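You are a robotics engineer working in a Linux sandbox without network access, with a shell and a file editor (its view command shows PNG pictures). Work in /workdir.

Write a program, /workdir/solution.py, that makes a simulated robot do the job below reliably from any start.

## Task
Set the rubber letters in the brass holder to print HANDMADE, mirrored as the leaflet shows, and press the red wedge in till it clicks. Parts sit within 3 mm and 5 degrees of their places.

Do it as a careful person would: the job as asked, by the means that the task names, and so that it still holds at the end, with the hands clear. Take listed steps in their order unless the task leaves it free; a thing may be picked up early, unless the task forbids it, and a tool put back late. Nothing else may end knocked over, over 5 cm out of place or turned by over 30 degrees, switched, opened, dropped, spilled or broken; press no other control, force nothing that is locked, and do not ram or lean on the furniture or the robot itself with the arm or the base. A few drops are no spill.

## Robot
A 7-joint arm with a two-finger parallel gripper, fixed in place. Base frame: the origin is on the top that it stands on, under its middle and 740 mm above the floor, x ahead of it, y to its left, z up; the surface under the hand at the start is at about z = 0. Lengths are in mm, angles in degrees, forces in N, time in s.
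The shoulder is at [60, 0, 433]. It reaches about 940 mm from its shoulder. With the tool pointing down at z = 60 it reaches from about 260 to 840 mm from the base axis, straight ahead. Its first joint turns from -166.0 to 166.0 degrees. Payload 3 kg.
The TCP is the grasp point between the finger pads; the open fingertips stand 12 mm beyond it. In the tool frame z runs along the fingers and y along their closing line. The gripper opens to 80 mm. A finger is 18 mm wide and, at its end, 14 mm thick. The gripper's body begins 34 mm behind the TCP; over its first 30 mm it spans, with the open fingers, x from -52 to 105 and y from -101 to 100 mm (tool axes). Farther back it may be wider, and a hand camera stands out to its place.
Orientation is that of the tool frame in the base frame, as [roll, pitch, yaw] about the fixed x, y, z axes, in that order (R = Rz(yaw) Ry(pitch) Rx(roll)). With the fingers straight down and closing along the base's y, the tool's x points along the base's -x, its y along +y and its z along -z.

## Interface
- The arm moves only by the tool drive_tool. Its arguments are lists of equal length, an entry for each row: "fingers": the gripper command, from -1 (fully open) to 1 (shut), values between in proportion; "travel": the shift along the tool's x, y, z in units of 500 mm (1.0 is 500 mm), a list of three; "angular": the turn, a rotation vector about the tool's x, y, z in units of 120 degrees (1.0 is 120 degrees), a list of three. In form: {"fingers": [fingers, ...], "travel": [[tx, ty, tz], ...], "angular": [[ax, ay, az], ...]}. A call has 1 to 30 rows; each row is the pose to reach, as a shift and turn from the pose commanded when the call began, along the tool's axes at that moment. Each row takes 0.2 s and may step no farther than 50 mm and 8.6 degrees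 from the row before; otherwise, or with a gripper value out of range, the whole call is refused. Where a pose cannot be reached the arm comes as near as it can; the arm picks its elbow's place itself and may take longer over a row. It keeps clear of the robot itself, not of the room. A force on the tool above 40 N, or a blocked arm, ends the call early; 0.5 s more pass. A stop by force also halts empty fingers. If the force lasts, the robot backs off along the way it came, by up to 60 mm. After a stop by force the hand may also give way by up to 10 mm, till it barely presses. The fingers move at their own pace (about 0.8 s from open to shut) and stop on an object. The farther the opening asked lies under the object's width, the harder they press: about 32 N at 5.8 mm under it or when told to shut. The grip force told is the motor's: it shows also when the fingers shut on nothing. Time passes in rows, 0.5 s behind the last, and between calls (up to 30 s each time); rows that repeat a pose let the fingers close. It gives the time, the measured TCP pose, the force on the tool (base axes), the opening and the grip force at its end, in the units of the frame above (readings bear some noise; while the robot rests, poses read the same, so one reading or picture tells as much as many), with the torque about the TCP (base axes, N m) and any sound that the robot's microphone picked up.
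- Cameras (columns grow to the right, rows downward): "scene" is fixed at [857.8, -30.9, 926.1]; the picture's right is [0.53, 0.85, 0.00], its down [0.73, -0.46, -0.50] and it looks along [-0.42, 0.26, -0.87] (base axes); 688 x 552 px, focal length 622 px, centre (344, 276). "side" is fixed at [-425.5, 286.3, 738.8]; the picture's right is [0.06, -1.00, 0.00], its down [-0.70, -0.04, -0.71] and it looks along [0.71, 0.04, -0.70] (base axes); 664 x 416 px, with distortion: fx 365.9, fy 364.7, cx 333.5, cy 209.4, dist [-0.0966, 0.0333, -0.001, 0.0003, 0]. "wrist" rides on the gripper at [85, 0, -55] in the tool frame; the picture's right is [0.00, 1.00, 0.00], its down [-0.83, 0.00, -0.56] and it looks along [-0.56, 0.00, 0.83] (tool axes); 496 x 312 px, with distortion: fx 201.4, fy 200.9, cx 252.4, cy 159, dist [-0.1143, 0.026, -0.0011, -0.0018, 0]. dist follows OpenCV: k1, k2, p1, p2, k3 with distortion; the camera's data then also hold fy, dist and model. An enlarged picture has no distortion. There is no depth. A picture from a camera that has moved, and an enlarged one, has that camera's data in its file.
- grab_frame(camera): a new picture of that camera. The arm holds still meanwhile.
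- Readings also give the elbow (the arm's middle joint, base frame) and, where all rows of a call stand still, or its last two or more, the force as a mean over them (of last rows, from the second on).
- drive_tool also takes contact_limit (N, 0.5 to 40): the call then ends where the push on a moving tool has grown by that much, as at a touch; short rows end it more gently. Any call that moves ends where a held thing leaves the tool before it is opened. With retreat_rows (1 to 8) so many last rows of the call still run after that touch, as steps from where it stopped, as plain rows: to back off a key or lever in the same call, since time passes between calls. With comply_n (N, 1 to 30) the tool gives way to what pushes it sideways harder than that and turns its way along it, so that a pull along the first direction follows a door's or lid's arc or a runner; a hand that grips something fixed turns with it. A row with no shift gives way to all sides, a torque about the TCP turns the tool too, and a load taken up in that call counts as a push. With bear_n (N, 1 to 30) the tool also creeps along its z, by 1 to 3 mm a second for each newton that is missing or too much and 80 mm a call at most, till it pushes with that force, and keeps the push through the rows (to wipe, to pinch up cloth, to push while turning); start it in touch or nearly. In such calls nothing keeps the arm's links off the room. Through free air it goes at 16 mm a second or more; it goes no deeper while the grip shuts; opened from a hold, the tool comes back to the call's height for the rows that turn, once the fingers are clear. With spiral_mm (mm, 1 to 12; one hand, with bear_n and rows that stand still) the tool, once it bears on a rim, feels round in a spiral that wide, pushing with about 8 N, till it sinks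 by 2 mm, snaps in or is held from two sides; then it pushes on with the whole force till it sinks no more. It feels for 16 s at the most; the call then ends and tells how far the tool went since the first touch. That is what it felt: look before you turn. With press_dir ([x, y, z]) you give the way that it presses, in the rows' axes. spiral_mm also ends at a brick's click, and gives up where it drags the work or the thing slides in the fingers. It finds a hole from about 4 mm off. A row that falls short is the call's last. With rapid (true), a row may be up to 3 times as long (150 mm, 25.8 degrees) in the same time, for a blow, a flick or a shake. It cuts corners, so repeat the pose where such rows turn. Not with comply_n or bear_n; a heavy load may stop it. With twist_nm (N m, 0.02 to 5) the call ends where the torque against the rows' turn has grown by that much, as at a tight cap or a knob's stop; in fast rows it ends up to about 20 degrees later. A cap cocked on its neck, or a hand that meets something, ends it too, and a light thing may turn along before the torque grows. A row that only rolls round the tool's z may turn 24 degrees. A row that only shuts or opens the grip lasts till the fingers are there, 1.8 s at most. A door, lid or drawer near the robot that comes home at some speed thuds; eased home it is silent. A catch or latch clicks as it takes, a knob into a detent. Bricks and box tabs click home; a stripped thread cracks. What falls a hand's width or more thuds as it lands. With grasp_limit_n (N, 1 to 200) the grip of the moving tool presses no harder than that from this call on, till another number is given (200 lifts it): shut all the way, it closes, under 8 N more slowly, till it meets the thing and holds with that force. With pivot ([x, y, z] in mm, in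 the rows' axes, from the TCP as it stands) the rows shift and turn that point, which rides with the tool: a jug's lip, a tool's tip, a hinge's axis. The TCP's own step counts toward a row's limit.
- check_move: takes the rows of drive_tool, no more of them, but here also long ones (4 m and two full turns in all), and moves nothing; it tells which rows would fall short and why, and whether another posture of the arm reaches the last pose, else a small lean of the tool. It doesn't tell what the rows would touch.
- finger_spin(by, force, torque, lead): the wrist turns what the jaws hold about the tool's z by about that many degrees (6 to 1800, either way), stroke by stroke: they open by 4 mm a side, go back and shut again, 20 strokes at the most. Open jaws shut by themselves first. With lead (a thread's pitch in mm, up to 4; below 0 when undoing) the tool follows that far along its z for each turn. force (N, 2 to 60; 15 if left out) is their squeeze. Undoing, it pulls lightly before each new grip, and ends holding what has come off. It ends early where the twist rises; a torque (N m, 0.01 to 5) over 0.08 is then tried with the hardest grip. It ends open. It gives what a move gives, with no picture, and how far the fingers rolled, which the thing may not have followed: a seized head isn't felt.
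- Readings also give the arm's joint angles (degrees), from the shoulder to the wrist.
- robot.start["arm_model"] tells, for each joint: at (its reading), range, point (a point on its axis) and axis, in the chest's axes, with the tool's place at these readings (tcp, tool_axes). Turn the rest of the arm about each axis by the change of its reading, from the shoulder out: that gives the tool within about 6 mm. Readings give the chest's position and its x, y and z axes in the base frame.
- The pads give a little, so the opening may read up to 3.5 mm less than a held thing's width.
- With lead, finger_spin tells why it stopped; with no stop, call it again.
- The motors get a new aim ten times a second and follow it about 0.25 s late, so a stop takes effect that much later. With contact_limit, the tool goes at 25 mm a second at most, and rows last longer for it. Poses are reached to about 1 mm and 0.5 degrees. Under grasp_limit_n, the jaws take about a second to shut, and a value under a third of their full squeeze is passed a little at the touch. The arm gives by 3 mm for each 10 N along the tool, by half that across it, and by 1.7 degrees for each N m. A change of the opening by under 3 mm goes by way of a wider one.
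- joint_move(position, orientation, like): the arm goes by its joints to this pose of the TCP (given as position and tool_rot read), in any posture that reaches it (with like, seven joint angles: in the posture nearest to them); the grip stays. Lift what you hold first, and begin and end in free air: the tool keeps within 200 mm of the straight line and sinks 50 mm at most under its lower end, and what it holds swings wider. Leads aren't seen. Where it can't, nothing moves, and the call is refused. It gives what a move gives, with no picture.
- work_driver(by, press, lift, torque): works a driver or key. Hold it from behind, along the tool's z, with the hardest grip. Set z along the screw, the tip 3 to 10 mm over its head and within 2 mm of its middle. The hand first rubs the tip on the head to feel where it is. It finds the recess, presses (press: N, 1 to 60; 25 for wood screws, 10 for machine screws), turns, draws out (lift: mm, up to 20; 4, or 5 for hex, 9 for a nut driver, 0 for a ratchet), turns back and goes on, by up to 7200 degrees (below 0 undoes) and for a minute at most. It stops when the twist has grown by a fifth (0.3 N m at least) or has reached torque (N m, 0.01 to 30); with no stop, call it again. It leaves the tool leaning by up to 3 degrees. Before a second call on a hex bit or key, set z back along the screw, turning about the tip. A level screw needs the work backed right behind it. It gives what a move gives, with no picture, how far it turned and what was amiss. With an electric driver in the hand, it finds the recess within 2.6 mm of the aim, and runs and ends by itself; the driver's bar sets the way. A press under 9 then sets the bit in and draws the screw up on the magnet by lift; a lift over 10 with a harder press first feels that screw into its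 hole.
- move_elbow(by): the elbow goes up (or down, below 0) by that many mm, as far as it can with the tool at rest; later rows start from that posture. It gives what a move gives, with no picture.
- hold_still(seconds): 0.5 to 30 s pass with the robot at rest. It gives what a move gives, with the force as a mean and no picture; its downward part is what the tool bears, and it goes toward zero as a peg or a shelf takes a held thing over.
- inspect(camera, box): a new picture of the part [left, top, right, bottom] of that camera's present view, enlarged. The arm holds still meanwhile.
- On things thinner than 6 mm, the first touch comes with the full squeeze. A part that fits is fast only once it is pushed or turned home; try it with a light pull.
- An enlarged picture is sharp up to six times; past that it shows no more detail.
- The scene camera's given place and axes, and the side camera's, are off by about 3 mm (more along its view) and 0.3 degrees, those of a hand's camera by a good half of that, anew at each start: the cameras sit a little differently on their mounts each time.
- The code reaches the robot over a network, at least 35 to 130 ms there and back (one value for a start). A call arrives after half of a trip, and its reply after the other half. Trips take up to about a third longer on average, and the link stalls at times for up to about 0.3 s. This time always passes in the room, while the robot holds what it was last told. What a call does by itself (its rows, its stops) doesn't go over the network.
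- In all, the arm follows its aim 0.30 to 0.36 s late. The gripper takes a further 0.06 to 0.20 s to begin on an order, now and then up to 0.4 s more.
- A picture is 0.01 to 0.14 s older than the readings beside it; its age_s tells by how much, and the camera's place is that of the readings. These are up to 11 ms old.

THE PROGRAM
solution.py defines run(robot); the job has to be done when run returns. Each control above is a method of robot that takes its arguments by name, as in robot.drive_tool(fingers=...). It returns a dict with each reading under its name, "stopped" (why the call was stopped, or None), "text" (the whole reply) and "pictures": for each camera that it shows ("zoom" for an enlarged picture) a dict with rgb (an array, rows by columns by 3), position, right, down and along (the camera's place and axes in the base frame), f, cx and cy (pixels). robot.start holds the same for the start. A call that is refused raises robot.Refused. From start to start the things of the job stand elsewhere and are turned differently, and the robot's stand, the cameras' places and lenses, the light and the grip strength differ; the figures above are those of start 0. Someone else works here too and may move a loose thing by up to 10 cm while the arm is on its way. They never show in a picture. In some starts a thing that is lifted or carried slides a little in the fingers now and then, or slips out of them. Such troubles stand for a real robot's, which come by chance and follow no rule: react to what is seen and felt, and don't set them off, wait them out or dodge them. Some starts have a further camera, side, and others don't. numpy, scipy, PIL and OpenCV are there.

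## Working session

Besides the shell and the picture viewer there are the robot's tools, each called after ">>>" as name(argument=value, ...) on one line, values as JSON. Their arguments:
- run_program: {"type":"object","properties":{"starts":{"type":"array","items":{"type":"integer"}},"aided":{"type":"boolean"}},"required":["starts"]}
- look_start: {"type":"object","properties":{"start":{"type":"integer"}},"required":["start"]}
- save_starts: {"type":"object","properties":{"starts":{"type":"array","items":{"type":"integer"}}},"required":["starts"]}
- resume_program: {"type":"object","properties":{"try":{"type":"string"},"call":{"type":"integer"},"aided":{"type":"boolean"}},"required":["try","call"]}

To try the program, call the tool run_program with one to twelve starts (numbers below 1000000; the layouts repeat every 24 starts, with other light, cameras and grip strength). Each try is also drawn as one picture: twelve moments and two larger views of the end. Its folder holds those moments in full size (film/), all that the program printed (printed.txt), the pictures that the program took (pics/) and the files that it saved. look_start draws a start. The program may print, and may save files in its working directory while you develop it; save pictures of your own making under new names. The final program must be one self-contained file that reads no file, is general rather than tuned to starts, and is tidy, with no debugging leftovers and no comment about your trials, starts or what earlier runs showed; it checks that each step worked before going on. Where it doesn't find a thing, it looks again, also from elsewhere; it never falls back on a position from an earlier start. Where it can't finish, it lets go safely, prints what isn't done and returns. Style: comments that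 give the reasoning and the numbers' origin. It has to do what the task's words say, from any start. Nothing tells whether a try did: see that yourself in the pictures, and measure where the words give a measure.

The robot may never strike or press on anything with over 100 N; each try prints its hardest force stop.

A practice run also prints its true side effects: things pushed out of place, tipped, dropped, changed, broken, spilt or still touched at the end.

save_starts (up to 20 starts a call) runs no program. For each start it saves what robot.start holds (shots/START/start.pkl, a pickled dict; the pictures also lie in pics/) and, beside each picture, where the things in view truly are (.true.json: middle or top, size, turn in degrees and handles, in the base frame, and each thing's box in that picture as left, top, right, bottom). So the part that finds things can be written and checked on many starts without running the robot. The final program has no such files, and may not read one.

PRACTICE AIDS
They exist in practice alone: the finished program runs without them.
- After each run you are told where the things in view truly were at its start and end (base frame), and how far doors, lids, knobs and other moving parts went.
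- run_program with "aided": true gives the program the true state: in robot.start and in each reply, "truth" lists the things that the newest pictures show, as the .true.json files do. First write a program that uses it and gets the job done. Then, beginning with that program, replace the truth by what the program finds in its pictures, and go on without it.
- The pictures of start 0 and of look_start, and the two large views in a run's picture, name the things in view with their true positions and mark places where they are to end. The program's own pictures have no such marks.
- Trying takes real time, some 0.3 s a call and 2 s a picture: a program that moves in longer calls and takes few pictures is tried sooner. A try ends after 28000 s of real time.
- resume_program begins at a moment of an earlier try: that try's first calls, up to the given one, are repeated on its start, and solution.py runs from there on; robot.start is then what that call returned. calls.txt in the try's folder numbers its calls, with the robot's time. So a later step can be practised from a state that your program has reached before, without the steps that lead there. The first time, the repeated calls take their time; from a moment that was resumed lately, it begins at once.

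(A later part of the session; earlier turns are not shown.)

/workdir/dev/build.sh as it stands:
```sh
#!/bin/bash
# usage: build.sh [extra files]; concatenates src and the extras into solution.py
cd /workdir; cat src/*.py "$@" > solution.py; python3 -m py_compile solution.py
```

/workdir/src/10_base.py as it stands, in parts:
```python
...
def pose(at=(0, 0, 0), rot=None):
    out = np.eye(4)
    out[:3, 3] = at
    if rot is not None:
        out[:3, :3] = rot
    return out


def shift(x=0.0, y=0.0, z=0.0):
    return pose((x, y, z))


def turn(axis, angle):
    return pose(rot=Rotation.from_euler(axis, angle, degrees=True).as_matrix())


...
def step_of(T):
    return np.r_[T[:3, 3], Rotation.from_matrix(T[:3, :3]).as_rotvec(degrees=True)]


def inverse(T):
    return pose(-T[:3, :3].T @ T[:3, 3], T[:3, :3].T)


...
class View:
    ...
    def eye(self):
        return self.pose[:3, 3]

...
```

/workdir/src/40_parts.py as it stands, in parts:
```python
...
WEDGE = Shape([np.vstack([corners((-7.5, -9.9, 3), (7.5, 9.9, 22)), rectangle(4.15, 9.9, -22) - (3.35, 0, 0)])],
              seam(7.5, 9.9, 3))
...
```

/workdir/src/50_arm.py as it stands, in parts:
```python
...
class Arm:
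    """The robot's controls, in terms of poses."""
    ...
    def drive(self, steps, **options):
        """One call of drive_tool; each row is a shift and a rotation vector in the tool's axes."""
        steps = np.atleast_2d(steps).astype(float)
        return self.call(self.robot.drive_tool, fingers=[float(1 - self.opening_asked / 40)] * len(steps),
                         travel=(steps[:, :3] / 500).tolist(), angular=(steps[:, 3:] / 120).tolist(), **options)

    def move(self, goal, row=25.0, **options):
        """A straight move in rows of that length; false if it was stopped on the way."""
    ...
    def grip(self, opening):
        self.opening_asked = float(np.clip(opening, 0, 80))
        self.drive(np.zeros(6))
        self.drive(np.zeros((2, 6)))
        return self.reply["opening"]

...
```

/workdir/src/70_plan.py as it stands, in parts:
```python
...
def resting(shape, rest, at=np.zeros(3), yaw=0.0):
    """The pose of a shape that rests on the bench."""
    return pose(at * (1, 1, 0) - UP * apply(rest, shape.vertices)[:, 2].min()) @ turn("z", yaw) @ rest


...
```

View /workdir/pics/z.png

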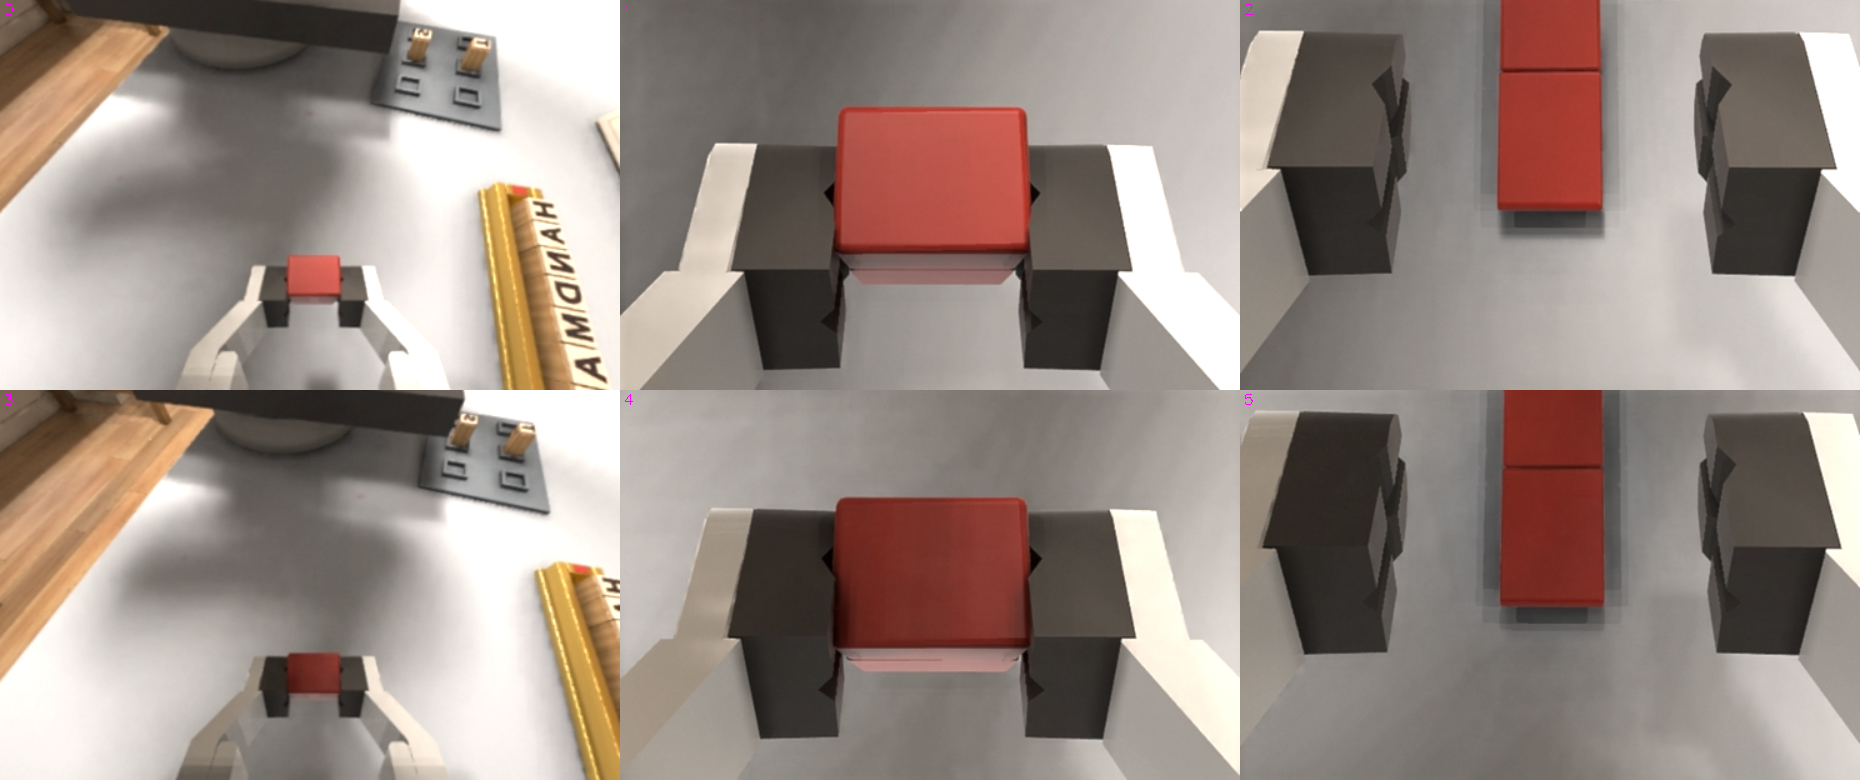

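```bash
cd /workdir && for r in runs/01[3-8]_*; do [ $r = runs/018_start12 ] && continue; grep -A4 "set_down (<wedge" $r/log.txt | grep -E "set_down|STOP|see " | sed -E "s/stopped in row.*got//; s/ +/ /g; s/\[\[[^J]*J[^)]*//" | cut -c1-230 | sed "s|^|${r#runs/} |"; done; for r in runs/01[78]_*; do echo $r $(grep -m1 "take (<wedge" $r/log.txt | cut -c1-150); done
```

```text
018_start11  880.5 set_down (<wedge [792. 236.1 7.9] up[1.0, 0.0, 0.0] n5 >, Grip(w20 [ 8.2 0. -14.1 -127. 0. 127.6] ), Place([ 621.7 153.9 7.5 -121. -12.7 -121. ] False))
018_start11  888.4 STOP [608.5, 150.1, 16.3] [-0.8, 0.4, 0.8] 19.2 []
018_start11  894.9 see -> True #129 <wedge? [620.7 152.9 7.6] up[1.0, 0.0, 0.0] n1 > truth wedge err [-0.3 -0.1 0.6]
018_start15  952.4 set_down (<wedge [462.3 81.3 6.5] up[-1.0, 0.0, 0.3] n4 >, Grip(w20 [ -6.8 0. 20.3 154.8 0. 91.8] ), Place([ 433.5 88. 22.5 -5.9 -0.6 -167.9] False))
018_start15  961.4 STOP [441.3, 89.9, 39.5] [0.9, 0.5, 0.9] 19.2 []
018_start15  968.2 see -> True #147 <wedge? [427.3 85.2 30. ] up[0.1, -0.2, 1.0] n1 > truth wedge err [14.3 1.2 24. ]
018_start15 1037.6 set_down (<wedge [413.5 83.9 6.6] up[-1.0, 0.0, 0.3] n5 >, Grip(w20 [ -11.1 -0.3 15. -155.4 -0. -90.9] ), Place([ 433.5 88. 22.5 -5.9 -0.6 -167.9] False))
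018_start15 1046.3 STOP [446.5, 90.4, 34.6] [-0.8, -0.1, 0.4] 19.1 []
018_start15 1052.9 see -> True #156 <wedge? [420.1 84.6 11.5] up[1.0, 0.0, 0.2] n1 > truth wedge err [2.1 0.6 5.5]
018_start15 1111.3 set_down (<wedge [418.4 84.2 6.6] up[-1.0, 0.0, 0.3] n3 >, Grip(w20 [ -11.8 -0.4 15.5 -155.4 0. -90.8] ), Place([ 433.5 88. 22.5 -5.9 -0.6 -167.9] False))
018_start15 1120.2 STOP [446.1, 91.3, 35.2] [-0.6, -0.5, 1.0] 19.3 []
018_start15 1127.3 see -> True #163 <wedge? [427.5 85.4 29.9] up[0.1, -0.2, 1.0] n1 > truth wedge err [15.5 1.4 23.9]
018_start15 1196.7 set_down (<wedge [413.2 83.7 6.6] up[-1.0, 0.0, 0.3] n5 >, Grip(w20 [ -12.8 -0.4 16.6 -155.3 0. -91. ] ), Place([ 433.5 88. 22.5 -5.9 -0.6 -167.9] False))
018_start15 1205.7 STOP [447.2, 91.7, 36.2] [0.7, 0.2, 0.3] 19.1 []
018_start15 1212.3 see -> True #172 <wedge? [428.8 89.1 29.4] up[0.0, 0.1, 1.0] n1 > truth wedge err [15.8 5.1 23.4]
018_start15 1288.9 set_down (<wedge [413.4 84. 6.6] up[-1.0, 0.0, 0.3] n5 >, Grip(w20 [-13.8 -0.3 18.4 157. 0. 88.1] ), Place([ 433.5 88. 22.5 -5.9 -0.6 -167.9] False))
018_start15 1298.9 STOP [448.3, 90.8, 37.5] [-0.5, -0.2, 0.3] 19.0 []
018_start15 1305.4 see -> True #181 <wedge? [428.7 86.9 29. ] up[0.0, 0.1, 1.0] n1 > truth wedge err [15.7 2.9 23. ]
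018_start15 1380.1 set_down (<wedge [413.6 83.6 6.6] up[-1.0, 0.0, 0.3] n5 >, Grip(w20 [ -12.4 -0.2 16. -155.3 -0. -90.9] ), Place([ 433.5 88. 22.5 -5.9 -0.6 -167.9] False))
018_start15 1388.6 STOP [447.6, 90.7, 35.8] [0.2, 0.5, 1.3] 19.2 []
018_start15 1395.3 see -> True #190 <wedge? [417.2 83.8 6.5] up[-1.0, 0.0, 0.3] n1 > truth wedge err [ 1.2 -0.2 0.5]
018_start15 1452.3 set_down (<wedge [417.1 83.6 6.5] up[-1.0, 0.0, 0.3] n4 >, Grip(w20 [ -11.5 -0.5 14.5 -155.3 0. -90.9] ), Place([ 433.5 88. 22.5 -5.9 -0.6 -167.9] False))
018_start15 1460.6 STOP [446.4, 91.2, 34.2] [0.0, 0.5, 1.2] 19.2 []
018_start15 1467.7 see -> True #197 <wedge? [429.1 88.8 29.6] up[0.1, 0.1, 1.0] n1 > truth wedge err [16.1 4.8 23.6]
018_start15 1546.9 set_down (<wedge [413.8 83.6 6.6] up[-1.0, 0.0, 0.3] n5 >, Grip(w20 [ -12.7 -0.1 15.9 -154.8 -0. -91.9] ), Place([ 433.5 88. 22.5 -5.9 -0.6 -167.9] False))
018_start15 1555.5 STOP [446.7, 90.8, 35.2] [-0.3, -0.4, 1.2] 19.4 []
018_start15 1562.6 see -> True #206 <wedge? [417.8 84.9 11.8] up[1.0, -0.1, 0.2] n1 > truth wedge err [ 2.8 -0.1 5.8]
018_start15 1622.4 set_down (<wedge [415.6 84.5 6.5] up[-1.0, 0.0, 0.3] n3 >, Grip(w20 [ -11.7 -0.2 17.1 -155.5 0. -90.7] ), Place([ 433.5 88. 22.5 -5.9 -0.6 -167.9] False))
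018_start15 1631.0 STOP [445.5, 90.3, 36.6] [0.1, -0.2, 0.9] 18.7 []
018_start15 1637.5 see -> True #213 <wedge? [426.8 84.5 30.2] up[0.1, -0.2, 1.0] n1 > truth wedge err [14.8 1.5 24.2]
018_start15 1707.9 set_down (<wedge [413.3 83.3 6.6] up[-1.0, 0.0, 0.3] n5 >, Grip(w20 [-11.1 -0.2 17.7 155.4 0. 90.9] ), Place([ 433.5 88. 22.5 -5.9 -0.6 -167.9] False))
018_start15 1716.8 STOP [446.2, 91.2, 37.2] [0.3, 0.0, -0.2] 19.2 []
018_start15 1723.9 see -> True #222 <wedge? [428.9 89.1 29.2] up[0.0, -0.1, 1.0] n1 > truth wedge err [15.9 5.1 23.2]
018_start15 1793.4 set_down (<wedge [414.2 83.9 6.6] up[-1.0, 0.0, 0.3] n5 >, Grip(w20 [-12.1 -0.2 16.4 155.2 -0. 91.1] ), Place([ 433.5 88. 22.5 -5.9 -0.6 -167.9] False))
018_start15 1801.9 STOP [446.5, 90.9, 36.0] [0.3, -0.4, 0.6] 19.1 []
018_start15 1808.5 see -> True #231 <wedge? [415. 83.7 7.1] up[-1.0, 0.0, 0.2] n1 > truth wedge err [1. 0.7 1.1]
018_start15 1868.5 set_down (<wedge [414.8 83.4 6.5] up[-1.0, 0.0, 0.3] n4 >, Grip(w20 [ -11.6 -0.3 15.6 -155.2 0. -91.2] ), Place([ 433.5 88. 22.5 -5.9 -0.6 -167.9] False))
018_start15 1877.1 STOP [446.9, 91.1, 35.1] [0.3, -0.2, 0.8] 19.4 []
018_start15 1883.7 see -> True #238 <wedge? [419. 84.8 10.8] up[1.0, 0.0, 0.2] n1 > truth wedge err [3. 0.8 4.8]
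018_start15 1943.1 set_down (<wedge [417.2 84.3 6.6] up[-1.0, 0.0, 0.3] n3 >, Grip(w20 [ -15.7 0.2 17.3 -162.1 0. -78.3] ), Place([ 433.5 88. 22.5 -5.9 -0.6 -167.9] False))
018_start15 1953.9 STOP [450.6, 91.5, 38.6] [0.0, -0.5, -0.1] 18.8 []
018_start15 1960.5 see -> True #245 <wedge? [436.7 88.2 22.2] up[0.0, 0.0, 1.0] n1 > truth wedge err [0.7 0.2 0.2]
018_start3  781.7 set_down (<wedge [780.5 346.4 7.5] up[1.0, 0.0, 0.0] n6 >, Grip(w39 [ 10.6 0. -2.5 0. -68.8 0. ] K ), Place([474.3 257.7 7.5 -18.8 -88.6 -18.8] False))
018_start3  789.8 STOP [475.8, 257.2, 18.4] [-0.6, -0.2, 0.5] 19.1 []
018_start3  796.7 see -> True #118 <wedge? [473.9 257.9 7.6] up[1.0, 0.0, 0.0] n1 > truth wedge err [-0.1 -0.1 0.6]
018_start3 1074.5 set_down (<wedge [473.6 257.8 7.6] up[1.0, 0.0, 0.0] n4 >, Grip(w20 [ 9.5 0.1 21.6 0. -132. 0. ] ), Place([418.3 145.7 22.5 0.8 -3.9 24. ] False))
018_start3 1083.7 STOP [426.4, 149.1, 40.9] [-0.1, -0.6, 0.7] 19.5 []
018_start3 1090.4 see -> True #153 <wedge? [412.1 142.9 7.5] up[1.0, 0.0, 0.0] n1 > truth wedge err [ 0.1 -0.1 0.5]
018_start3 1138.0 set_down (<wedge [411.4 143. 7.7] up[1.0, 0.0, 0.0] n4 >, Grip(w20 [ 7.5 -0.3 1.5 -126.6 -0. 128. ] ), Place([446.3 201.7 7.5 -18.8 -88.6 -18.8] False))
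018_start3 1146.0 STOP [445.5, 201.5, 15.5] [-0.5, -0.3, 0.0] 19.6 []
018_start3 1152.7 see -> True #160 <wedge? [447.6 201.1 7.5] up[1.0, 0.0, 0.0] n1 > truth wedge err [-0.4 0.1 0.5]
018_start5  754.5 set_down (<wedge [159. 229. 22.] up[0.0, 0.0, 1.0] n4 >, Grip(w15 [ -0.3 1.4 16.7 104.6 -104.6 37.2] ), Place([ 96. 375.5 22.5 -0.8 -3.9 -24. ] False))
018_start5  762.6 STOP [95.7, 377.9, 37.5] [-0.2, -0.6, 1.9] 14.3 []
018_start5  769.7 see -> True #129 <wedge? [ 96.9 375.5 22.1] up[0.0, 0.0, 1.0] n1 > truth wedge err [-0.1 -0.5 0.1]
018_start9  847.5 set_down (<wedge [884.1 136.9 22.2] up[0.0, 0.0, 1.0] n4 >, Grip(w15 [ 0.8 7. 19.3 111.3 111.3 -28.2] ), Place([778.6 115.9 22.5 3.4 -3. 96. ] False))
018_start9  855.9 STOP [770.5, 114.5, 41.4] [0.1, -1.0, 0.5] 14.0 []
018_start9  862.8 see -> True #137 <wedge [775.5 116.9 22.2] up[0.0, 0.0, 1.0] n1 > truth wedge err [-0.5 -0.1 0.2]
runs/017_start0 859.0 take (<wedge [668.7 219.2 28.1] up[0.0, 0.0, 1.0] n2 >, Grip(w20 [ 4. 0. 15. 0. 180. 0.] [[0.0, 0.0, 28.0], [0.0, 0.0, 66.0]] J[ 2
runs/017_start13
runs/017_start14 692.4 take (<wedge [492.5 383.9 22.1] up[0.0, 0.0, 1.0] n2 >, Grip(w20 [ 4. 0. 15. 180. 0. 0.] [[0.0, 0.0, 28.0], [0.0, 0.0, 72.0]] J[ 4
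runs/017_start2 950.4 take (<wedge [495.7 27. 28. ] up[0.0, 0.0, 1.0] n3 >, Grip(w20 [ 4. -0. 15. -0. 170. -0.] [[0.0, 0.0, 28.0], [0.0, 0.0, 66.0]] J[
runs/017_start3
runs/017_start5 651.9 take (<wedge [158.5 228.9 22. ] up[0.0, 0.0, 1.0] n2 >, Grip(w15 [ -0. -0. 15. 110.4 -110.4 29.6] [[-0.0, 0.0, 28.0], [-0.0, 0.
runs/017_start6 884.0 take (<wedge [516.6 102.3 22.1] up[0.0, 0.0, 1.0] n2 >, Grip(w20 [ 4. 0. 15. 0. 180. 0.] [[-0.0, 0.0, 28.0], [-0.0, 0.0, 72.0]] J[
runs/017_start7 674.2 take (<wedge [316.3 693.6 22. ] up[0.0, 0.0, 1.0] n2 >, Grip(w20 [ 4. 0. 15. 0. 180. 0.] [[-0.0, -0.0, 28.0], [-0.0, -0.0, 72.0]]
runs/018_start1 572.8 take (<wedge [ 228.5 -381. 22.1] up[0.0, 0.0, 1.0] n2 >, Grip(w20 [ 4. -0. 15. 180. 0. 0.] [[-0.0, 0.0, 28.0], [-0.0, 0.0, 72.0]]
runs/018_start10 725.1 take (<wedge [418.6 260.1 28.2] up[0.0, 0.0, 1.0] n2 >, Grip(w20 [ 4. 0. 15. 180. 0. 0.] [[0.0, 0.0, 28.0], [0.0, 0.0, 66.0]] J[ 3
runs/018_start11 806.1 take (<wedge [793. 236.2 7.7] up[1.0, 0.0, 0.0] n1 >, Grip(w20 [ 10.5 -0. 6. -0. -80. -0. ] [[-0.0, -0.0, 28.0], [-0.0, -0.0, 7
runs/018_start12 622.9 take (<wedge [688.5 405.6 6.7] up[-1.0, 0.0, 0.2] n2 >, Grip(w20 [ -8.5 0. 15. -155.9 -0. -90. ] [[-0.0, -0.0, 28.0], [-0.0,
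runs/018_start13 833.8 take (<wedge [772.5 138.8 22.2] up[0.0, 0.0, 1.0] n2 >, Grip(w20 [ 6. -0. 15. 0. 180. 0.] [[-0.0, 0.0, 28.0], [-0.0, 0.0, 72.0]] J[
runs/018_start15 845.4 take (<wedge [774.1 185.6 28.2] up[0.0, 0.0, 1.0] n2 >, Grip(w20 [ 4. 0. 15. -0. 170. -0.] [[0.0, 0.0, 28.0], [0.0, 0.0, 66.0]] J[18
runs/018_start23 780.8 take (<wedge [855.4 60.8 22.2] up[0.0, 0.0, 1.0] n2 >, Grip(w20 [ 4. -0. 15. -179.3 0. -15.7] [[0.0, 0.0, 28.0], [0.0, 0.0,
runs/018_start3 699.0 take (<wedge [780.5 346.5 7.7] up[1.0, 0.0, 0.0] n2 >, Grip(w44 [ 8.5 -2. 0. 64.3 -76.6 -76.6] [[0.0, -0.0, 28.0], [0.0, -0.0, 72.
runs/018_start4 657.2 take (<wedge [ 873.1 -182.9 22. ] up[0.0, 0.0, 1.0] n2 >, Grip(w20 [ 6. -0. 23. -0. -150. -0.] [[0.0, -0.0, 28.0], [0.0, -0.0,
runs/018_start5 715.0 take (<wedge [158.7 228.4 22. ] up[0.0, 0.0, 1.0] n2 >, Grip(w15 [ -0. 2. 15. 104.1 -104.1 37.9] [[-0.0, 0.0, 28.0], [-0.0, 0.
runs/018_start8 1066.2 take (<wedge [426.1 393.4 22.1] up[0.0, 0.0, 1.0] n2 >, Grip(w20 [ 4. 0. 15. 180. 0. 0.] [[-0.0, 0.0, 28.0], [-0.0, 0.0, 72.0]] J[
runs/018_start9 807.6 take (<wedge [884.4 137. 22.1] up[0.0, 0.0, 1.0] n2 >, Grip(w15 [ -0. 6. 19. 110.4 110.4 -29.6] [[0.0, -0.0, 28.0], [0.0, -0.0, 72.grep: runs/015_start3/log.txt: No such file or directory
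grep: runs/016_start0/log.txt: No such file or directory
```

```bash
cd /workdir && cat src/60_bench.py; sed -n 110,225p src/40_parts.py
```

```text
# ---------------------------------------------------------------------------------------------
# What is where on the bench
# ---------------------------------------------------------------------------------------------

class Bench:
    """All that the hand camera and the fingers have told of the bench, and the looks that tell it."""

    CELL = 4.0

    def __init__(self, arm):
        self.arm, self.room = arm, arm.room
        self.holder, self.placed, self.loose = None, [], []
        self.doubts = []  # points where something warm was seen but not made out
        self.bumps = []  # boxes where a finger met something unseen, such as a board's edge
        self.lost = apply(self.room.frame, (0, -220, 0))  # where a search begins
        self.chart = self.room.frame @ shift(-700, -560)
        self.bare = np.zeros((180, 350), bool)
        self.cells = apply(self.chart, np.mgrid[0:1, 0:180, 0:350][::-1, 0].transpose(1, 2, 0) * self.CELL)

    def boxes(self, but=None):
        things = [piece.box for piece in self.placed + self.loose if piece is not but]
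        return things + ([] if self.holder is None else moved(self.holder, HOLDER_BOXES))

    def obstacles(self, but=None):
        doubts = [box(pose(at * (1, 1, 0)), (-14, -14, 0), (14, 14, 45)) for at in self.doubts]
        return self.boxes(but) + self.bumps + doubts

    def is_bare(self, points):
        column, row, _ = np.moveaxis((apply(inverse(self.chart), points) / self.CELL).round().astype(int), -1, 0)
        return self.bare[row.clip(0, self.bare.shape[0] - 1), column.clip(0, self.bare.shape[1] - 1)]

    def chart_bare(self, view):
        """Adds the bare bench in a view: smooth ground with a patch 90 mm wide, which no board has."""
        flat = view.flatten(blur(np.log(view.rgb.mean(-1) + 12), 0.8), self.chart, self.CELL, self.bare.shape[::-1])
        # A board's edge changes the brightness by 45 per cent within two cells; soft shadows by far less.
        smooth = np.hypot(*np.gradient(flat)) < 0.06
        smooth &= view.shows(self.cells, 3) & (length(self.cells - view.eye) < 600)
        smooth[smooth] = ~hidden(view.screens, view.eye, self.cells[smooth], 2)
        room = cv2.distanceTransform(np.pad(smooth, 1).astype(np.uint8), cv2.DIST_L2, 5)[1:-1, 1:-1] * self.CELL
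        patches = cv2.connectedComponents((room > 9).astype(np.uint8))[1]
        self.bare |= np.isin(patches, patches[room > 45])

    def blobs(self, view, warm):
        """The middles and areas of warm things on the bench that nothing known accounts for."""
        rows, columns = np.nonzero(warm)
        ground = view.on_plane(np.c_[columns, rows], np.zeros(3))
        new = self.room.on_bench(ground) & (length(ground - view.eye) < 620)
        new[new] = ~hidden(view.screens + self.boxes(), view.eye, ground[new], 4)
        left = np.zeros(warm.shape, np.uint8)
        left[rows[new], columns[new]] = 1
        _, _, sizes, middles = cv2.connectedComponentsWithStats(cv2.morphologyEx(left, cv2.MORPH_OPEN, np.ones((3, 3))))
        spots = view.on_plane(middles[1:], 15 * UP)
        areas = [size / view.scale(spot) ** 2 for size, spot in zip(sizes[1:, cv2.CC_STAT_AREA], spots)]
        # The smallest face that a piece can show, the wedge's head, has 300 mm2.
        return sorted([entry for entry in zip(areas, spots) if entry[0] > 170], key=lambda entry: -entry[0])

    def look(self, pieces=True):
        """Takes a picture from where the hand is and brings the list of things up to date."""
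        view = self.arm.frame()
        self.chart_bare(view)
        warm = warmth(view) > 0.2

        def cold(spots, but=None):
            """The share of these points that is in plain view and isn't warm."""
            plain = view.shows(spots, 3) & (length(spots - view.eye) < 560)
            plain &= ~hidden(view.screens + [p.box for p in self.placed + self.loose if p is not but],
                             view.eye, spots, 2)
            return (plain & (sample(warm.astype(np.float32), view.project(spots)[None])[0] < 0.5)).mean()

        for piece in [p for p in self.loose if cold(apply(p.pose, p.shape.vertices * 0.5), p) > 0.6]:
            self.loose.remove(piece)
            self.lost = piece.centre
        self.doubts = [at for at in self.doubts if cold(at + corners((-5, -5, -5), (5, 5, 5))) < 0.6]
        if self.holder is not None and cold(apply(self.holder, skin((-90, -13, 20), (90, 13, 20), 13))) > 0.1:
            self.spot_holder(view, self.holder[:3, 3])
        examined, refitted = [], []
        while True:
            fresh = [(area, at) for area, at in self.blobs(view, warm)
                     if all(length(at - other) > 15 for other in examined)]
            if not fresh:
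                return view
            area, at = fresh[0]
            # Next to a known piece it may be that piece, shifted or misjudged.
            beside = [p for p in self.loose if length((p.centre - at)[:2]) < 35 and p not in refitted]
            if beside:
                refitted.append(beside[0])
                self.see(beside[0])
                continue
            examined.append(at)
            # A piece shows 1300 mm2 at the most, the holder 8800.
            if not (area > 2000 and self.spot_holder(view, at)) and pieces:
                self.examine(at, 8 + 0.35 * np.sqrt(area))

    def close_up(self, points, border, but=None):
        view = self.arm.zoom(points, border)
        if view is not None:
            view.screens += self.boxes(but)
        return view

    def examine(self, at, radius, levels=(2,)):
        """Makes out the thing at a point in an enlarged picture."""
        view = self.close_up(at, radius + 22)
        found = [] if view is None else candidates(view, at, radius, levels)
        self.doubts = [other for other in self.doubts if length(other - at) > 25]
        if not found or found[0][0] < GOOD_FIT:
            self.doubts.append(at)
            return
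        _, shape, T = found[0]
        bare = self.is_bare(T[:3, 3] + rectangle(26, 26, 0)).sum() > 2
        piece = Piece(shape, T, ON_HOLDER if levels[0] in ON_HOLDER else ON_BENCH[:1] if bare else ON_BENCH)
        piece.note(view, T)
        self.loose.append(piece)

    def see(self, piece):
        """Refits a piece from where the hand is; it is struck off if it is missing from a plain view."""
        view = self.close_up(piece.centre, 32, piece)
        shown = 0 if view is None else in_view(view, piece.shape, piece.pose)
        found = shown > 0.4 and piece.refit(view)
        if shown > 0.7 and not found:
            self.loose.remove(piece)
            self.doubts.append(piece.centre)
            self.lost = piece.centre
        return found

    def study(self, piece):
        """Looks at a piece from the sides that tell what it is and how it is turned."""
        piece.studied = True
        lying = piece.shape is LETTER and abs(piece.pose[2, 2]) < 0.7
        facing = heading(piece.pose[:3, 2] if lying else -piece.pose[:3, 1])
        for sides in ((0, 180) if piece.name else (0,), (180,), (90, 270)):
            azimuths = [facing + side + off for side in sides for off in (-30, 0, 30)]
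            if piece.oriented or piece not in self.loose:
                return
            if self.arm.look_from(piece.centre, 190, (45, 58), azimuths):
                self.see(piece)

    def set_holder(self, T):
        for piece in self.placed:
            piece.pose = T @ inverse(self.holder) @ piece.pose
        self.holder = T

    def holder_view(self, T, points, loose=True):
        view = self.arm.zoom(apply(T, points), 10)
        if view is not None:
            view.screens += [piece.box for piece in self.loose if loose]
            view.screens += [(T @ inverse(self.holder) @ piece.pose, piece.shape.half) for piece in self.placed]
        return view

    def spot_holder(self, view, near):
        """Takes the large warm thing near a point for the holder, if it fits and shows its mark."""
        T, score = match_holder(view, near)
        for end in (T, T @ turn("z", 180)) if score > 0.35 else ():
            zoom = self.holder_view(end, HOLDER.vertices * (1.1, 1, 1), loose=False)
            found = zoom and fit_holder(zoom, end, 2)
            if found is not None and mark_seen(zoom, found):
                self.set_holder(found)
                # What was made out where the holder now proves to be was the holder or its row.
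                footprint = box(found, (-104, -26, -50), (104, 26, 80))
                self.loose = [piece for piece in self.loose if gap_to(footprint, piece.centre) > 0]
                self.doubts = [at for at in self.doubts if gap_to(footprint, at) > 10]
                return True
        return False

    def track_holder(self):
        """Refits the holder, which is loose, about its last pose; false if it doesn't show there."""
        lens, spots = self.arm.camera(), skin((-108, -22, 0), (108, 22, 25), 22)
        spots = spots[lens.shows(apply(self.holder, spots)) & ~hidden(lens.screens, lens.eye, apply(self.holder, spots))]
        zoom = self.holder_view(self.holder, spots) if len(spots) else None
        found = zoom and fit_holder(zoom, self.holder, 1)
        if found is not None:
            self.set_holder(found)
        return found is not None

    def calibrate(self):
        """Solves for the hand camera's place and the holder's, from far and near looks round it."""
        views, ends = [], [rectangle(20, 22, 15) + (x, 0, 0) for x in (-80, 80)]
        facing = heading(self.holder[:3, 0])
        for azimuth, distance, aim in ((0, 150, 70), (90, 260, 0), (180, 150, -70), (270, 260, 0)):
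            if self.arm.look_from(apply(self.holder, (aim, 0, 15)), distance, (55, 70),
                                  [facing + azimuth + off for off in (-25, 0, 25)]):
                parts = [ends[aim > 0] * (1, 1.6, 1)] if aim else [HOLDER.vertices] + ends
                views += [self.holder_view(self.holder, part) for part in parts]
        views, T, mount = [view for view in views if view is not None], self.holder, self.arm.mount
        for reaches in ((7, 5, 3, 2, 1.4, 1), (3, 2, 1.4, 1, 0.8, 0.6)):
            T, share, mount = fit(views, HOLDER, T, FLAT, reaches=reaches, mount=mount)
        if share > 0.55:
            self.holder, self.arm.mount = T, mount
        return share > 0.55

    def look_at_holder(self, sides, x=0.0, distance=190, elevations=(56, 45, 68)):
        """Measures the holder from one of these sides, counted from its red end; false if it isn't there."""
        # Seen square on, the errors at its two sides cancel.
        azimuths = [[heading(self.holder[:3, 0]) + side + off for side in sides for off in offs]
                    for offs in ((0,), (-25, 25))]
        if not any(self.arm.look_from(apply(self.holder, (x, 0, 25)), distance, elevations, each) for each in azimuths):
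            return False
        if self.track_holder():
            return True
        self.look(pieces=False)
        return False

    def find_holder(self, end=1):
        """Measures the holder, first from its red (1) or its plain end (-1); searches if it has gone."""
        looks = [((90 - 90 * end,), 45 * end), ((90, 270), 0), ((90 + 90 * end,), -45 * end),
                 (range(0, 360, 60), 0, 280)]
        for _ in range(3):
            last = self.holder
            if last is not None and any(self.look_at_holder(*look) for look in looks):
                return
            near = self.lost if last is None else last[:3, 3]
            if not self.search(near, lambda: self.holder is not last, pieces=False):
                break
        raise Stuck("the holder was not found")

    def search(self, near, done, radius=2000, pieces=True):
        """Looks over the bench within reach, from a point outwards, till done() holds.

        The second round looks from lower down, to see under the plate's edge and behind things.
        """
        spots = self.cells[4::8, 4::8].reshape(-1, 3) + 15 * UP
        spots = spots[(length((spots - self.arm.kinematics.points[0])[:, :2]) < 900) & (length(spots - near) < radius)
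                      & (gap_to(PLATE, spots + 75 * UP) > -10) & (gap_to(self.room.sheet, spots) > 8)]
        for elevations in ((75, 60, 45), (42, 55)):
            unseen = spots
            while len(unseen) and not done():
                crowd = (length(unseen[:, None] - unseen) < 150).sum(1)
                aim = unseen[np.argmax(crowd - length(unseen - near) / 9)]
                seen = length(unseen - aim) < 60
                if self.arm.look_from(aim, 330, elevations):
                    view = self.look(pieces)
                    seen |= (view.shows(unseen, 15) & (length(unseen - view.eye) < 520)
                             & ~hidden(view.screens, view.eye, unseen, 8))
                unseen = unseen[~seen]
        return done()

    def search_holder(self):
        """Looks for a piece that fell into or onto the holder, where its tint doesn't give it away."""
        if not self.look_at_holder((90, 270), 0, 220, (60, 45)):
            return
        doubts, known = list(self.doubts), list(self.loose)
        for x in range(-80, 100, 27):
            filled = any(length(apply(self.holder, (x, 0, 27)) - piece.centre) < 11 for piece in self.placed)
            self.examine(apply(self.holder, (x, 0, 55 if filled else 28)), 20, ON_HOLDER[2:] if filled else ON_HOLDER[:2])
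        # Among so many edges a wrong pose may fit too, but not from two sides.
        for piece in [piece for piece in self.loose if piece not in known]:
            aside = heading(piece.looks[0][0].eye - piece.centre) + np.array([-100, -70, 70, 100])
            if self.arm.look_from(piece.centre, 190, (58, 45), aside) and self.see(piece) and len(piece.looks) < 2:
                self.loose.remove(piece)
        self.doubts = doubts

    def missing(self):
        """The names of the pieces that are still needed and not known."""
        needed = collections.Counter(name for name, _ in STEPS[len(self.placed):])
        return needed - collections.Counter(piece.name for piece in self.loose)

    def unread(self):
        """The letters that have to be stood up to be read. The spare ones all stand upright."""
        return [piece for piece in self.loose if piece.name is None and piece.pose[2, 2] < 0.9]

    def take_stock(self):
        """Looks till all pieces still needed are known: where one was lost, in the holder, everywhere."""
        visited, near = [], self.lost * (1, 1, 0)

        def complete():
            while self.missing():
                unnamed = [piece for piece in self.loose if not (piece.name or piece.studied)]
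                doubts = [at for at in self.doubts if all(length(at - other) > 25 for other in visited)]
                if unnamed:
                    self.study(unnamed[0])
                elif sum(self.missing().values()) <= len(self.unread()):
                    break
                elif doubts:
                    visited.append(min(doubts, key=lambda at: length(at - self.arm.tool[:3, 3])))
                    self.clear_doubt(visited[-1])
                else:
                    return False
            return True

        if not self.search(near, complete, 130):
            if length(near - self.holder[:3, 3]) < 250 and self.arm.drops:
                self.search_holder()
            if not self.search(near, complete):
                self.search_holder()

    def clear_doubt(self, at):
        """Looks closely at what wasn't made out, from up to three sides."""
        for azimuths in (range(0, 360, 20), *(range(first, first + 90, 20) for first in (0, 120, 240))):
            if any(length(at - other) < 25 for other in self.doubts) and self.arm.look_from(at, 200, (65, 50), azimuths):
                self.look()

    def seated(self, step):
        """The piece of a step, if it shows from where the hand is in its slot and rightly turned; else None."""
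        name, slot = STEPS[step]
        shape, T = WEDGE if name == "wedge" else LETTER, self.holder @ slot
        view = self.arm.zoom(T[:3, 3] + 10 * UP, 28)
        if view is None:
            return None
        view.screens += [each for each in self.boxes() if length(each[0][:3, 3] - T[:3, 3]) > 9]
        found, share = fit([view], shape, T, (3, 0.3, 0.3, 0.5, 1, 0.5), T[:3, :3], (1.5, 1.5, 1, 0.7, 0.5))
        piece = Piece(shape, found, ON_HOLDER)
        piece.note(view, found)
        # The job allows 3 mm and 5 degrees; what is left of that is for the errors of this measure.
        distance, angle = apart(T, piece.pose)
        return piece if share > 0.5 and piece.name == name and distance < 2 and angle < 3 else None

    def check_row(self):
        """Checks the row from its labels' side. From the first fault on, its pieces count as loose."""
        for step in range(len(self.placed)):
            x = STEPS[step][1][0, 3]
            # One look serves three pieces; a piece that fails is given another from a different side.
            if step % 3 == 0:
                self.look_at_holder((270,), x + 20, 190, (45, 56))
            if not (self.seated(step) or self.look_at_holder((90, 0, 180), x) and self.seated(step)):
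                for piece in self.placed[step:]:
                    piece.put(piece.pose, ON_HOLDER)
                self.placed, self.loose = self.placed[:step], self.loose + self.placed[step:]
                return False
        return True


# Of a piece's edges, 0.8 to 0.95 fit where it truly is, and mostly under 0.65 in a wrong pose.
GOOD_FIT = 0.7


def lean_of(shape, T):
    """By how much a piece is off resting flat on a face."""
    ups = np.vstack([np.eye(3), -np.eye(3)] + [rest[2, :3] for rest, _ in RESTS[shape]])
    return np.degrees(np.arccos(min((ups @ T[2, :3]).max(), 1)))


def fit_piece(view, shape, T):
    """Fits a piece as it is tilted, then freely. A leaning pose is unlikely, and has to fit better."""
    T, share = fit([view], shape, T, (4, 4, 3, 0.7, 0.7, 8), reaches=(2.5, 1.6, 1, 0.7, 0.5))
    share -= 0.1 * (lean_of(shape, T) > 4)
    if share > 0.8:
        return T, share
    leaning, better = fit([view], shape, T, (4, 4, 4, 15, 15, 10), reaches=(4, 3, 2.5, 1.6, 1, 0.7, 0.5))
    return (leaning, better - 0.1) if better - 0.1 > share else (T, share)


def candidates(view, near, radius, levels):
    """Shapes and poses of a piece that may rest near a point, at about one of these levels; the best first."""
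    grid = np.mgrid[-radius:radius:2.0, -radius:radius:2.0, 0:1].reshape(3, -1).T + near
    red = (redness(view, grid) > 0.48).sum() > 20  # 80 mm2, a quarter of the wedge's end
    found, warm = [], warmth(view)
    for shape, level in itertools.product([LETTER, WEDGE] if red else [LETTER], levels):
        poses, tried = [], []
        for rest, period in RESTS[shape]:
            at = view.on_plane(view.project(near), UP * (level - apply(rest, shape.vertices)[:, 2].min()))
            poses += [pose(at) @ turn("z", yaw) @ rest for yaw in range(0, period, 10)]
        for _, T in match(view, shape, poses, radius):
            if len(tried) < 5 and all(apart(T, other)[0] > 5 or apart(T, other)[1] > 15 for other in tried):
                tried.append(T)
                T, share = fit_piece(view, shape, T)
                spots = apply(T, shape.vertices * 0.5)
                is_red = np.median(redness(view, spots)) > 0.45
                is_brass = np.median(sample(warm, view.project(spots)[None])) > 0.8
                # No piece is inside another thing; 3 mm are allowed for the errors of both.
                core = apply(T, skin(3 - shape.half, shape.half - 3, 5) * (0.3 if shape is WEDGE else 1, 1, 1))
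                clash = any(gap_to(screen, core).min() < 0 for screen in view.screens)
                if not clash and (is_red if shape is WEDGE else not (is_red or is_brass)):
                    found.append((share * min(1, in_view(view, shape, T) / 0.6), shape, T))
    return sorted(found, key=lambda entry: -entry[0])


def scatter(view, T):
    """The covariance of a piece's place in one view: 0.4 % of the distance sideways, 1.5 % in depth."""
    sight = T[:3, 3] - view.eye
    return 0.004 ** 2 * (sight @ sight) * np.eye(3) + 0.015 ** 2 * np.outer(sight, sight)


# What a piece may rest on: the bench or a board; the channel's floor, the holder's rim or the row.
ON_BENCH, ON_HOLDER = (0, 6), (9, 25, 45)


class Piece:
    """A letter or the wedge. Its looks are the views of it where it is now, each with its pose in it."""

    def __init__(self, shape, T, floors):
        self.shape, self.name = shape, None
        self.put(T, floors)

    def put(self, T, floors):
        self.pose, self.floors, self.looks = T, floors, []
        self.oriented = self.studied = False

    @property
    def centre(self):
        return self.pose[:3, 3]

    @property
    def box(self):
        return self.pose, self.shape.half

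    @property
    def level(self):
        return apply(self.pose, self.shape.vertices)[:, 2].min()

    @property
    def seen_closely(self):
        return any(length(view.eye - self.centre) < 260 for view, _ in self.looks)

    def note(self, view, T):
        """Takes in one more look; earlier ones that disagree with it are void."""
        twins = [T @ block for block in BLOCK_TURNS] if self.shape is LETTER else [T]
        T = min(twins, key=lambda twin: apart(self.pose, twin)[1])

        def agrees(old_view, old):
            miss, both = (T - old)[:3, 3], scatter(view, T) + scatter(old_view, old)
            return apart(old, T)[1] < 15 and miss @ np.linalg.solve(both, miss) < 4 ** 2

        kept = [look for look in self.looks if agrees(*look)]
        self.studied &= len(kept) > 0
        self.looks = kept + [(view, T)]
        weights = [np.linalg.inv(scatter(*look)) for look in self.looks]
        spread = np.linalg.inv(sum(weights))
        centre = spread @ sum(weight @ each[:3, 3] for weight, (_, each) in zip(weights, self.looks))
        self.pose = pose(centre, self.looks[np.argmax([np.trace(weight) for weight in weights])][1][:3, :3])
        # The floor is known better than the depth in a picture, so the piece is slid onto it. Fits
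        # come out about 1.3 mm too low, as the shadow hides the foot.
        rise = min((floor - self.level for floor in self.floors), key=lambda rise: abs(rise - 1.3))
        if rise > -4:
            self.pose = pose(spread[2] / spread[2, 2] * rise) @ self.pose
        self.read()

    def read(self):
        """Tells the letter and turns its pose to suit.

        Only the label tells which way up H and N are; only its profile makes sure of the wedge.
        """
        if self.shape is WEDGE:
            sights = [(view.eye - self.centre) / length(view.eye - self.centre) for view, _ in self.looks]
            self.name, self.oriented = "wedge", np.abs(np.array(sights) @ self.pose[:3, 1]).max() > 0.4
            return
```

```bash
cd /workdir && sed -n 1,75p src/10_base.py | grep -n "^def \|^import\|^from" ; cat > dev/x_lean.py <<'E'

def run(robot):
    np.set_printoptions(precision=1,suppress=True,linewidth=200)
    arm=Arm.__new__(Arm); arm.robot=robot; arm.reply=robot.start; arm.opening_asked=0.0; arm.load=None; arm.drops=[]; arm.sounds=[]
    def truth():
        r=robot.grab_frame(camera='wrist'); tr=r['truth']; tr=tr if isinstance(tr,list) else tr['things']
        return [t for t in tr if 'wedge' in t['name']][0]
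    arm.drive(np.zeros((2,6)))
    held=inverse(pose((-8.9,-0.1,15.5),Rotation.from_rotvec((-154.9,0,-91.7),degrees=True).as_matrix()))
    print(step_of(arm.tool@held),truth())
    at=np.array((379.4,191.6,0.)); yaw=-168
    for lean,limit in LEANS:
        tool=resting(WEDGE,turn('y',lean),at,yaw)@inverse(held)
        arm.move(shift(z=8)@tool,6,contact_limit=4)
        t0=truth()
        arm.move(shift(z=-8)@tool,1,contact_limit=limit)
        f=arm.reply['force']; t1=truth(); T=arm.tool@held
        arm.grip(32); robot.hold_still(seconds=1.0)
        t=truth(); print('lean',lean,'limit',limit,'air',t0['tilt'],'touch',t1['tilt'],f,T[2,3].round(1),'after',t['tilt'],t['centre'],flush=True)
        if t['tilt']>10: break
        arm.grip(0); t=truth(); print('   regrip',t['tilt'],t['centre'])
        held=inverse(arm.tool)@resting(WEDGE,np.eye(4),T[:3,3],yaw)
        arm.move(shift(z=9)@arm.tool,6)
LEANS=[(1.5,2.5),(1.5,2.5),(0,2.5),(2.5,2.5),(0.7,2.5),(3.5,2.5),(-0.7,2.5),(-1.5,2.5),(4.5,2.5),(-2.2,2.5),(-3,2.5),(6,2.5)]
E
dev/build.sh dev/x_lean.py
```

```text
5:import collections
6:import copy
7:import itertools
9:import cv2
10:import numpy as np
11:from scipy.optimize import minimize
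12:from scipy.spatial import ConvexHull
13:from scipy.spatial.transform import Rotation
23:def pose(at=(0, 0, 0), rot=None):
31:def shift(x=0.0, y=0.0, z=0.0):
35:def turn(axis, angle):
39:def nudge(step):
44:def step_of(T):
48:def inverse(T):
52:def apply(T, points):
56:def heading(vector):
60:def length(vector):
64:def apart(A, B):
70:def corners(low, high):
74:def skin(low, high, pitch):
```

>>> resume_program(try="018_start12", call=424, aided=true)

```text
start 12: the program ran to its end; ended at 759 s after 94 calls; force stops 0; side effects: none; picture: runs/019_start12/film.png
truly, at the start (base frame, mm): brass letter holder middle [343.0, 347.0, 13.0], turned -180.0 degrees; rubber letter e middle [-29.0, 442.0, 18.0], turned 135.0 degrees; rubber letter d middle [451.0, 275.0, 18.0], turned 176.0 degrees; rubber letter a middle [582.0, 524.0, 18.0], turned 153.0 degrees; rubber letter m middle [698.0, 507.0, 18.0], turned -159.0 degrees; rubber letter d middle [147.0, 416.0, 18.0], turned -114.0 degrees; rubber letter n middle [512.0, 187.0, 18.0], turned 157.0 degrees; rubber letter a middle [247.0, 434.0, 18.0], turned -115.0 degrees; rubber letter h middle [258.0, 226.0, 18.0], turned -171.0 degrees; red wedge middle [689.0, 406.0, 6.0], turned 108.0 degrees; rubber letter t middle [51.0, 328.0, 24.0], turned -6.0 degrees; word stamp leaflet middle [324.0, 564.0, 133.0], turned 0.0 degrees; rubber letter s middle [45.0, 259.0, 24.0], turned -6.0 degrees; first letter board middle [48.0, 294.0, 6.0], turned -6.0 degrees
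truly, at the end (base frame, mm): brass letter holder middle [343.0, 347.0, 13.0], turned -180.0 degrees; rubber letter e middle [421.0, 347.0, 27.0], turned -180.0 degrees; rubber letter d middle [401.0, 348.0, 27.0], turned -180.0 degrees; rubber letter a middle [301.0, 347.0, 27.0], turned -180.0 degrees; rubber letter m middle [361.0, 347.0, 27.0], turned -180.0 degrees; rubber letter d middle [341.0, 348.0, 27.0], turned -180.0 degrees; rubber letter n middle [321.0, 347.0, 27.0], turned -180.0 degrees; rubber letter a middle [381.0, 348.0, 27.0], turned -180.0 degrees; rubber letter h middle [281.0, 347.0, 27.0], turned -180.0 degrees; red wedge middle [365.0, 188.0, 6.0], turned -168.0 degrees; second letter board middle [617.0, 305.0, 9.0], turned 0.0 degrees; rubber letter o middle [677.0, 270.0, 24.0], turned 0.0 degrees; rubber letter r middle [677.0, 340.0, 24.0], turned 0.0 degrees; rubber letter s middle [45.0, 259.0, 24.0], turned -6.0 degrees; first letter board middle [48.0, 294.0, 6.0], turned -6.0 degrees; rubber letter t middle [51.0, 328.0, 24.0], turned -6.0 degrees
[ 379.3  191.4   93.4   -3.9   -0.4 -168. ] {'name': 'red wedge', 'centre': [379.0, 192.0, 95.0], 'size': [15.0, 20.0, 44.0], 'yaw': -168.0, 'tilt': 3, 'foot_top_z': [72.0, 117.0]}
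lean 1.5 limit 2.5 air 1 touch 1 [-0.4, 0.1, 0.4] 20.7 after 0 [379.0, 192.0, 22.0]
   regrip 0 [379.0, 192.0, 22.0]
lean 1.5 limit 2.5 air 2 touch 2 [-0.1, 0.4, 0.8] 22.1 after 0 [381.0, 191.0, 22.0]
   regrip 0 [381.0, 191.0, 22.0]
lean 0 limit 2.5 air 0 touch 0 [0.0, -0.6, 1.0] 22.2 after 0 [380.0, 192.0, 22.0]
   regrip 1 [380.0, 192.0, 22.0]
lean 2.5 limit 2.5 air 3 touch 3 [-0.8, 0.2, 1.0] 21.5 after 0 [381.0, 191.0, 22.0]
   regrip 0 [381.0, 191.0, 22.0]
lean 0.7 limit 2.5 air 1 touch 1 [-0.5, -1.0, 1.0] 22.2 after 0 [382.0, 192.0, 22.0]
   regrip 0 [382.0, 192.0, 22.0]
lean 3.5 limit 2.5 air 3 touch 3 [-0.1, 0.2, 0.0] 21.9 after 0 [384.0, 192.0, 22.0]
   regrip 0 [384.0, 192.0, 22.0]
lean -0.7 limit 2.5 air 1 touch 1 [-0.3, 0.1, 0.7] 22.0 after 0 [383.0, 192.0, 22.0]
   regrip 0 [383.0, 192.0, 22.0]
lean -1.5 limit 2.5 air 1 touch 2 [0.4, 0.2, 0.9] 22.5 after 76 [365.0, 188.0, 6.0]
```

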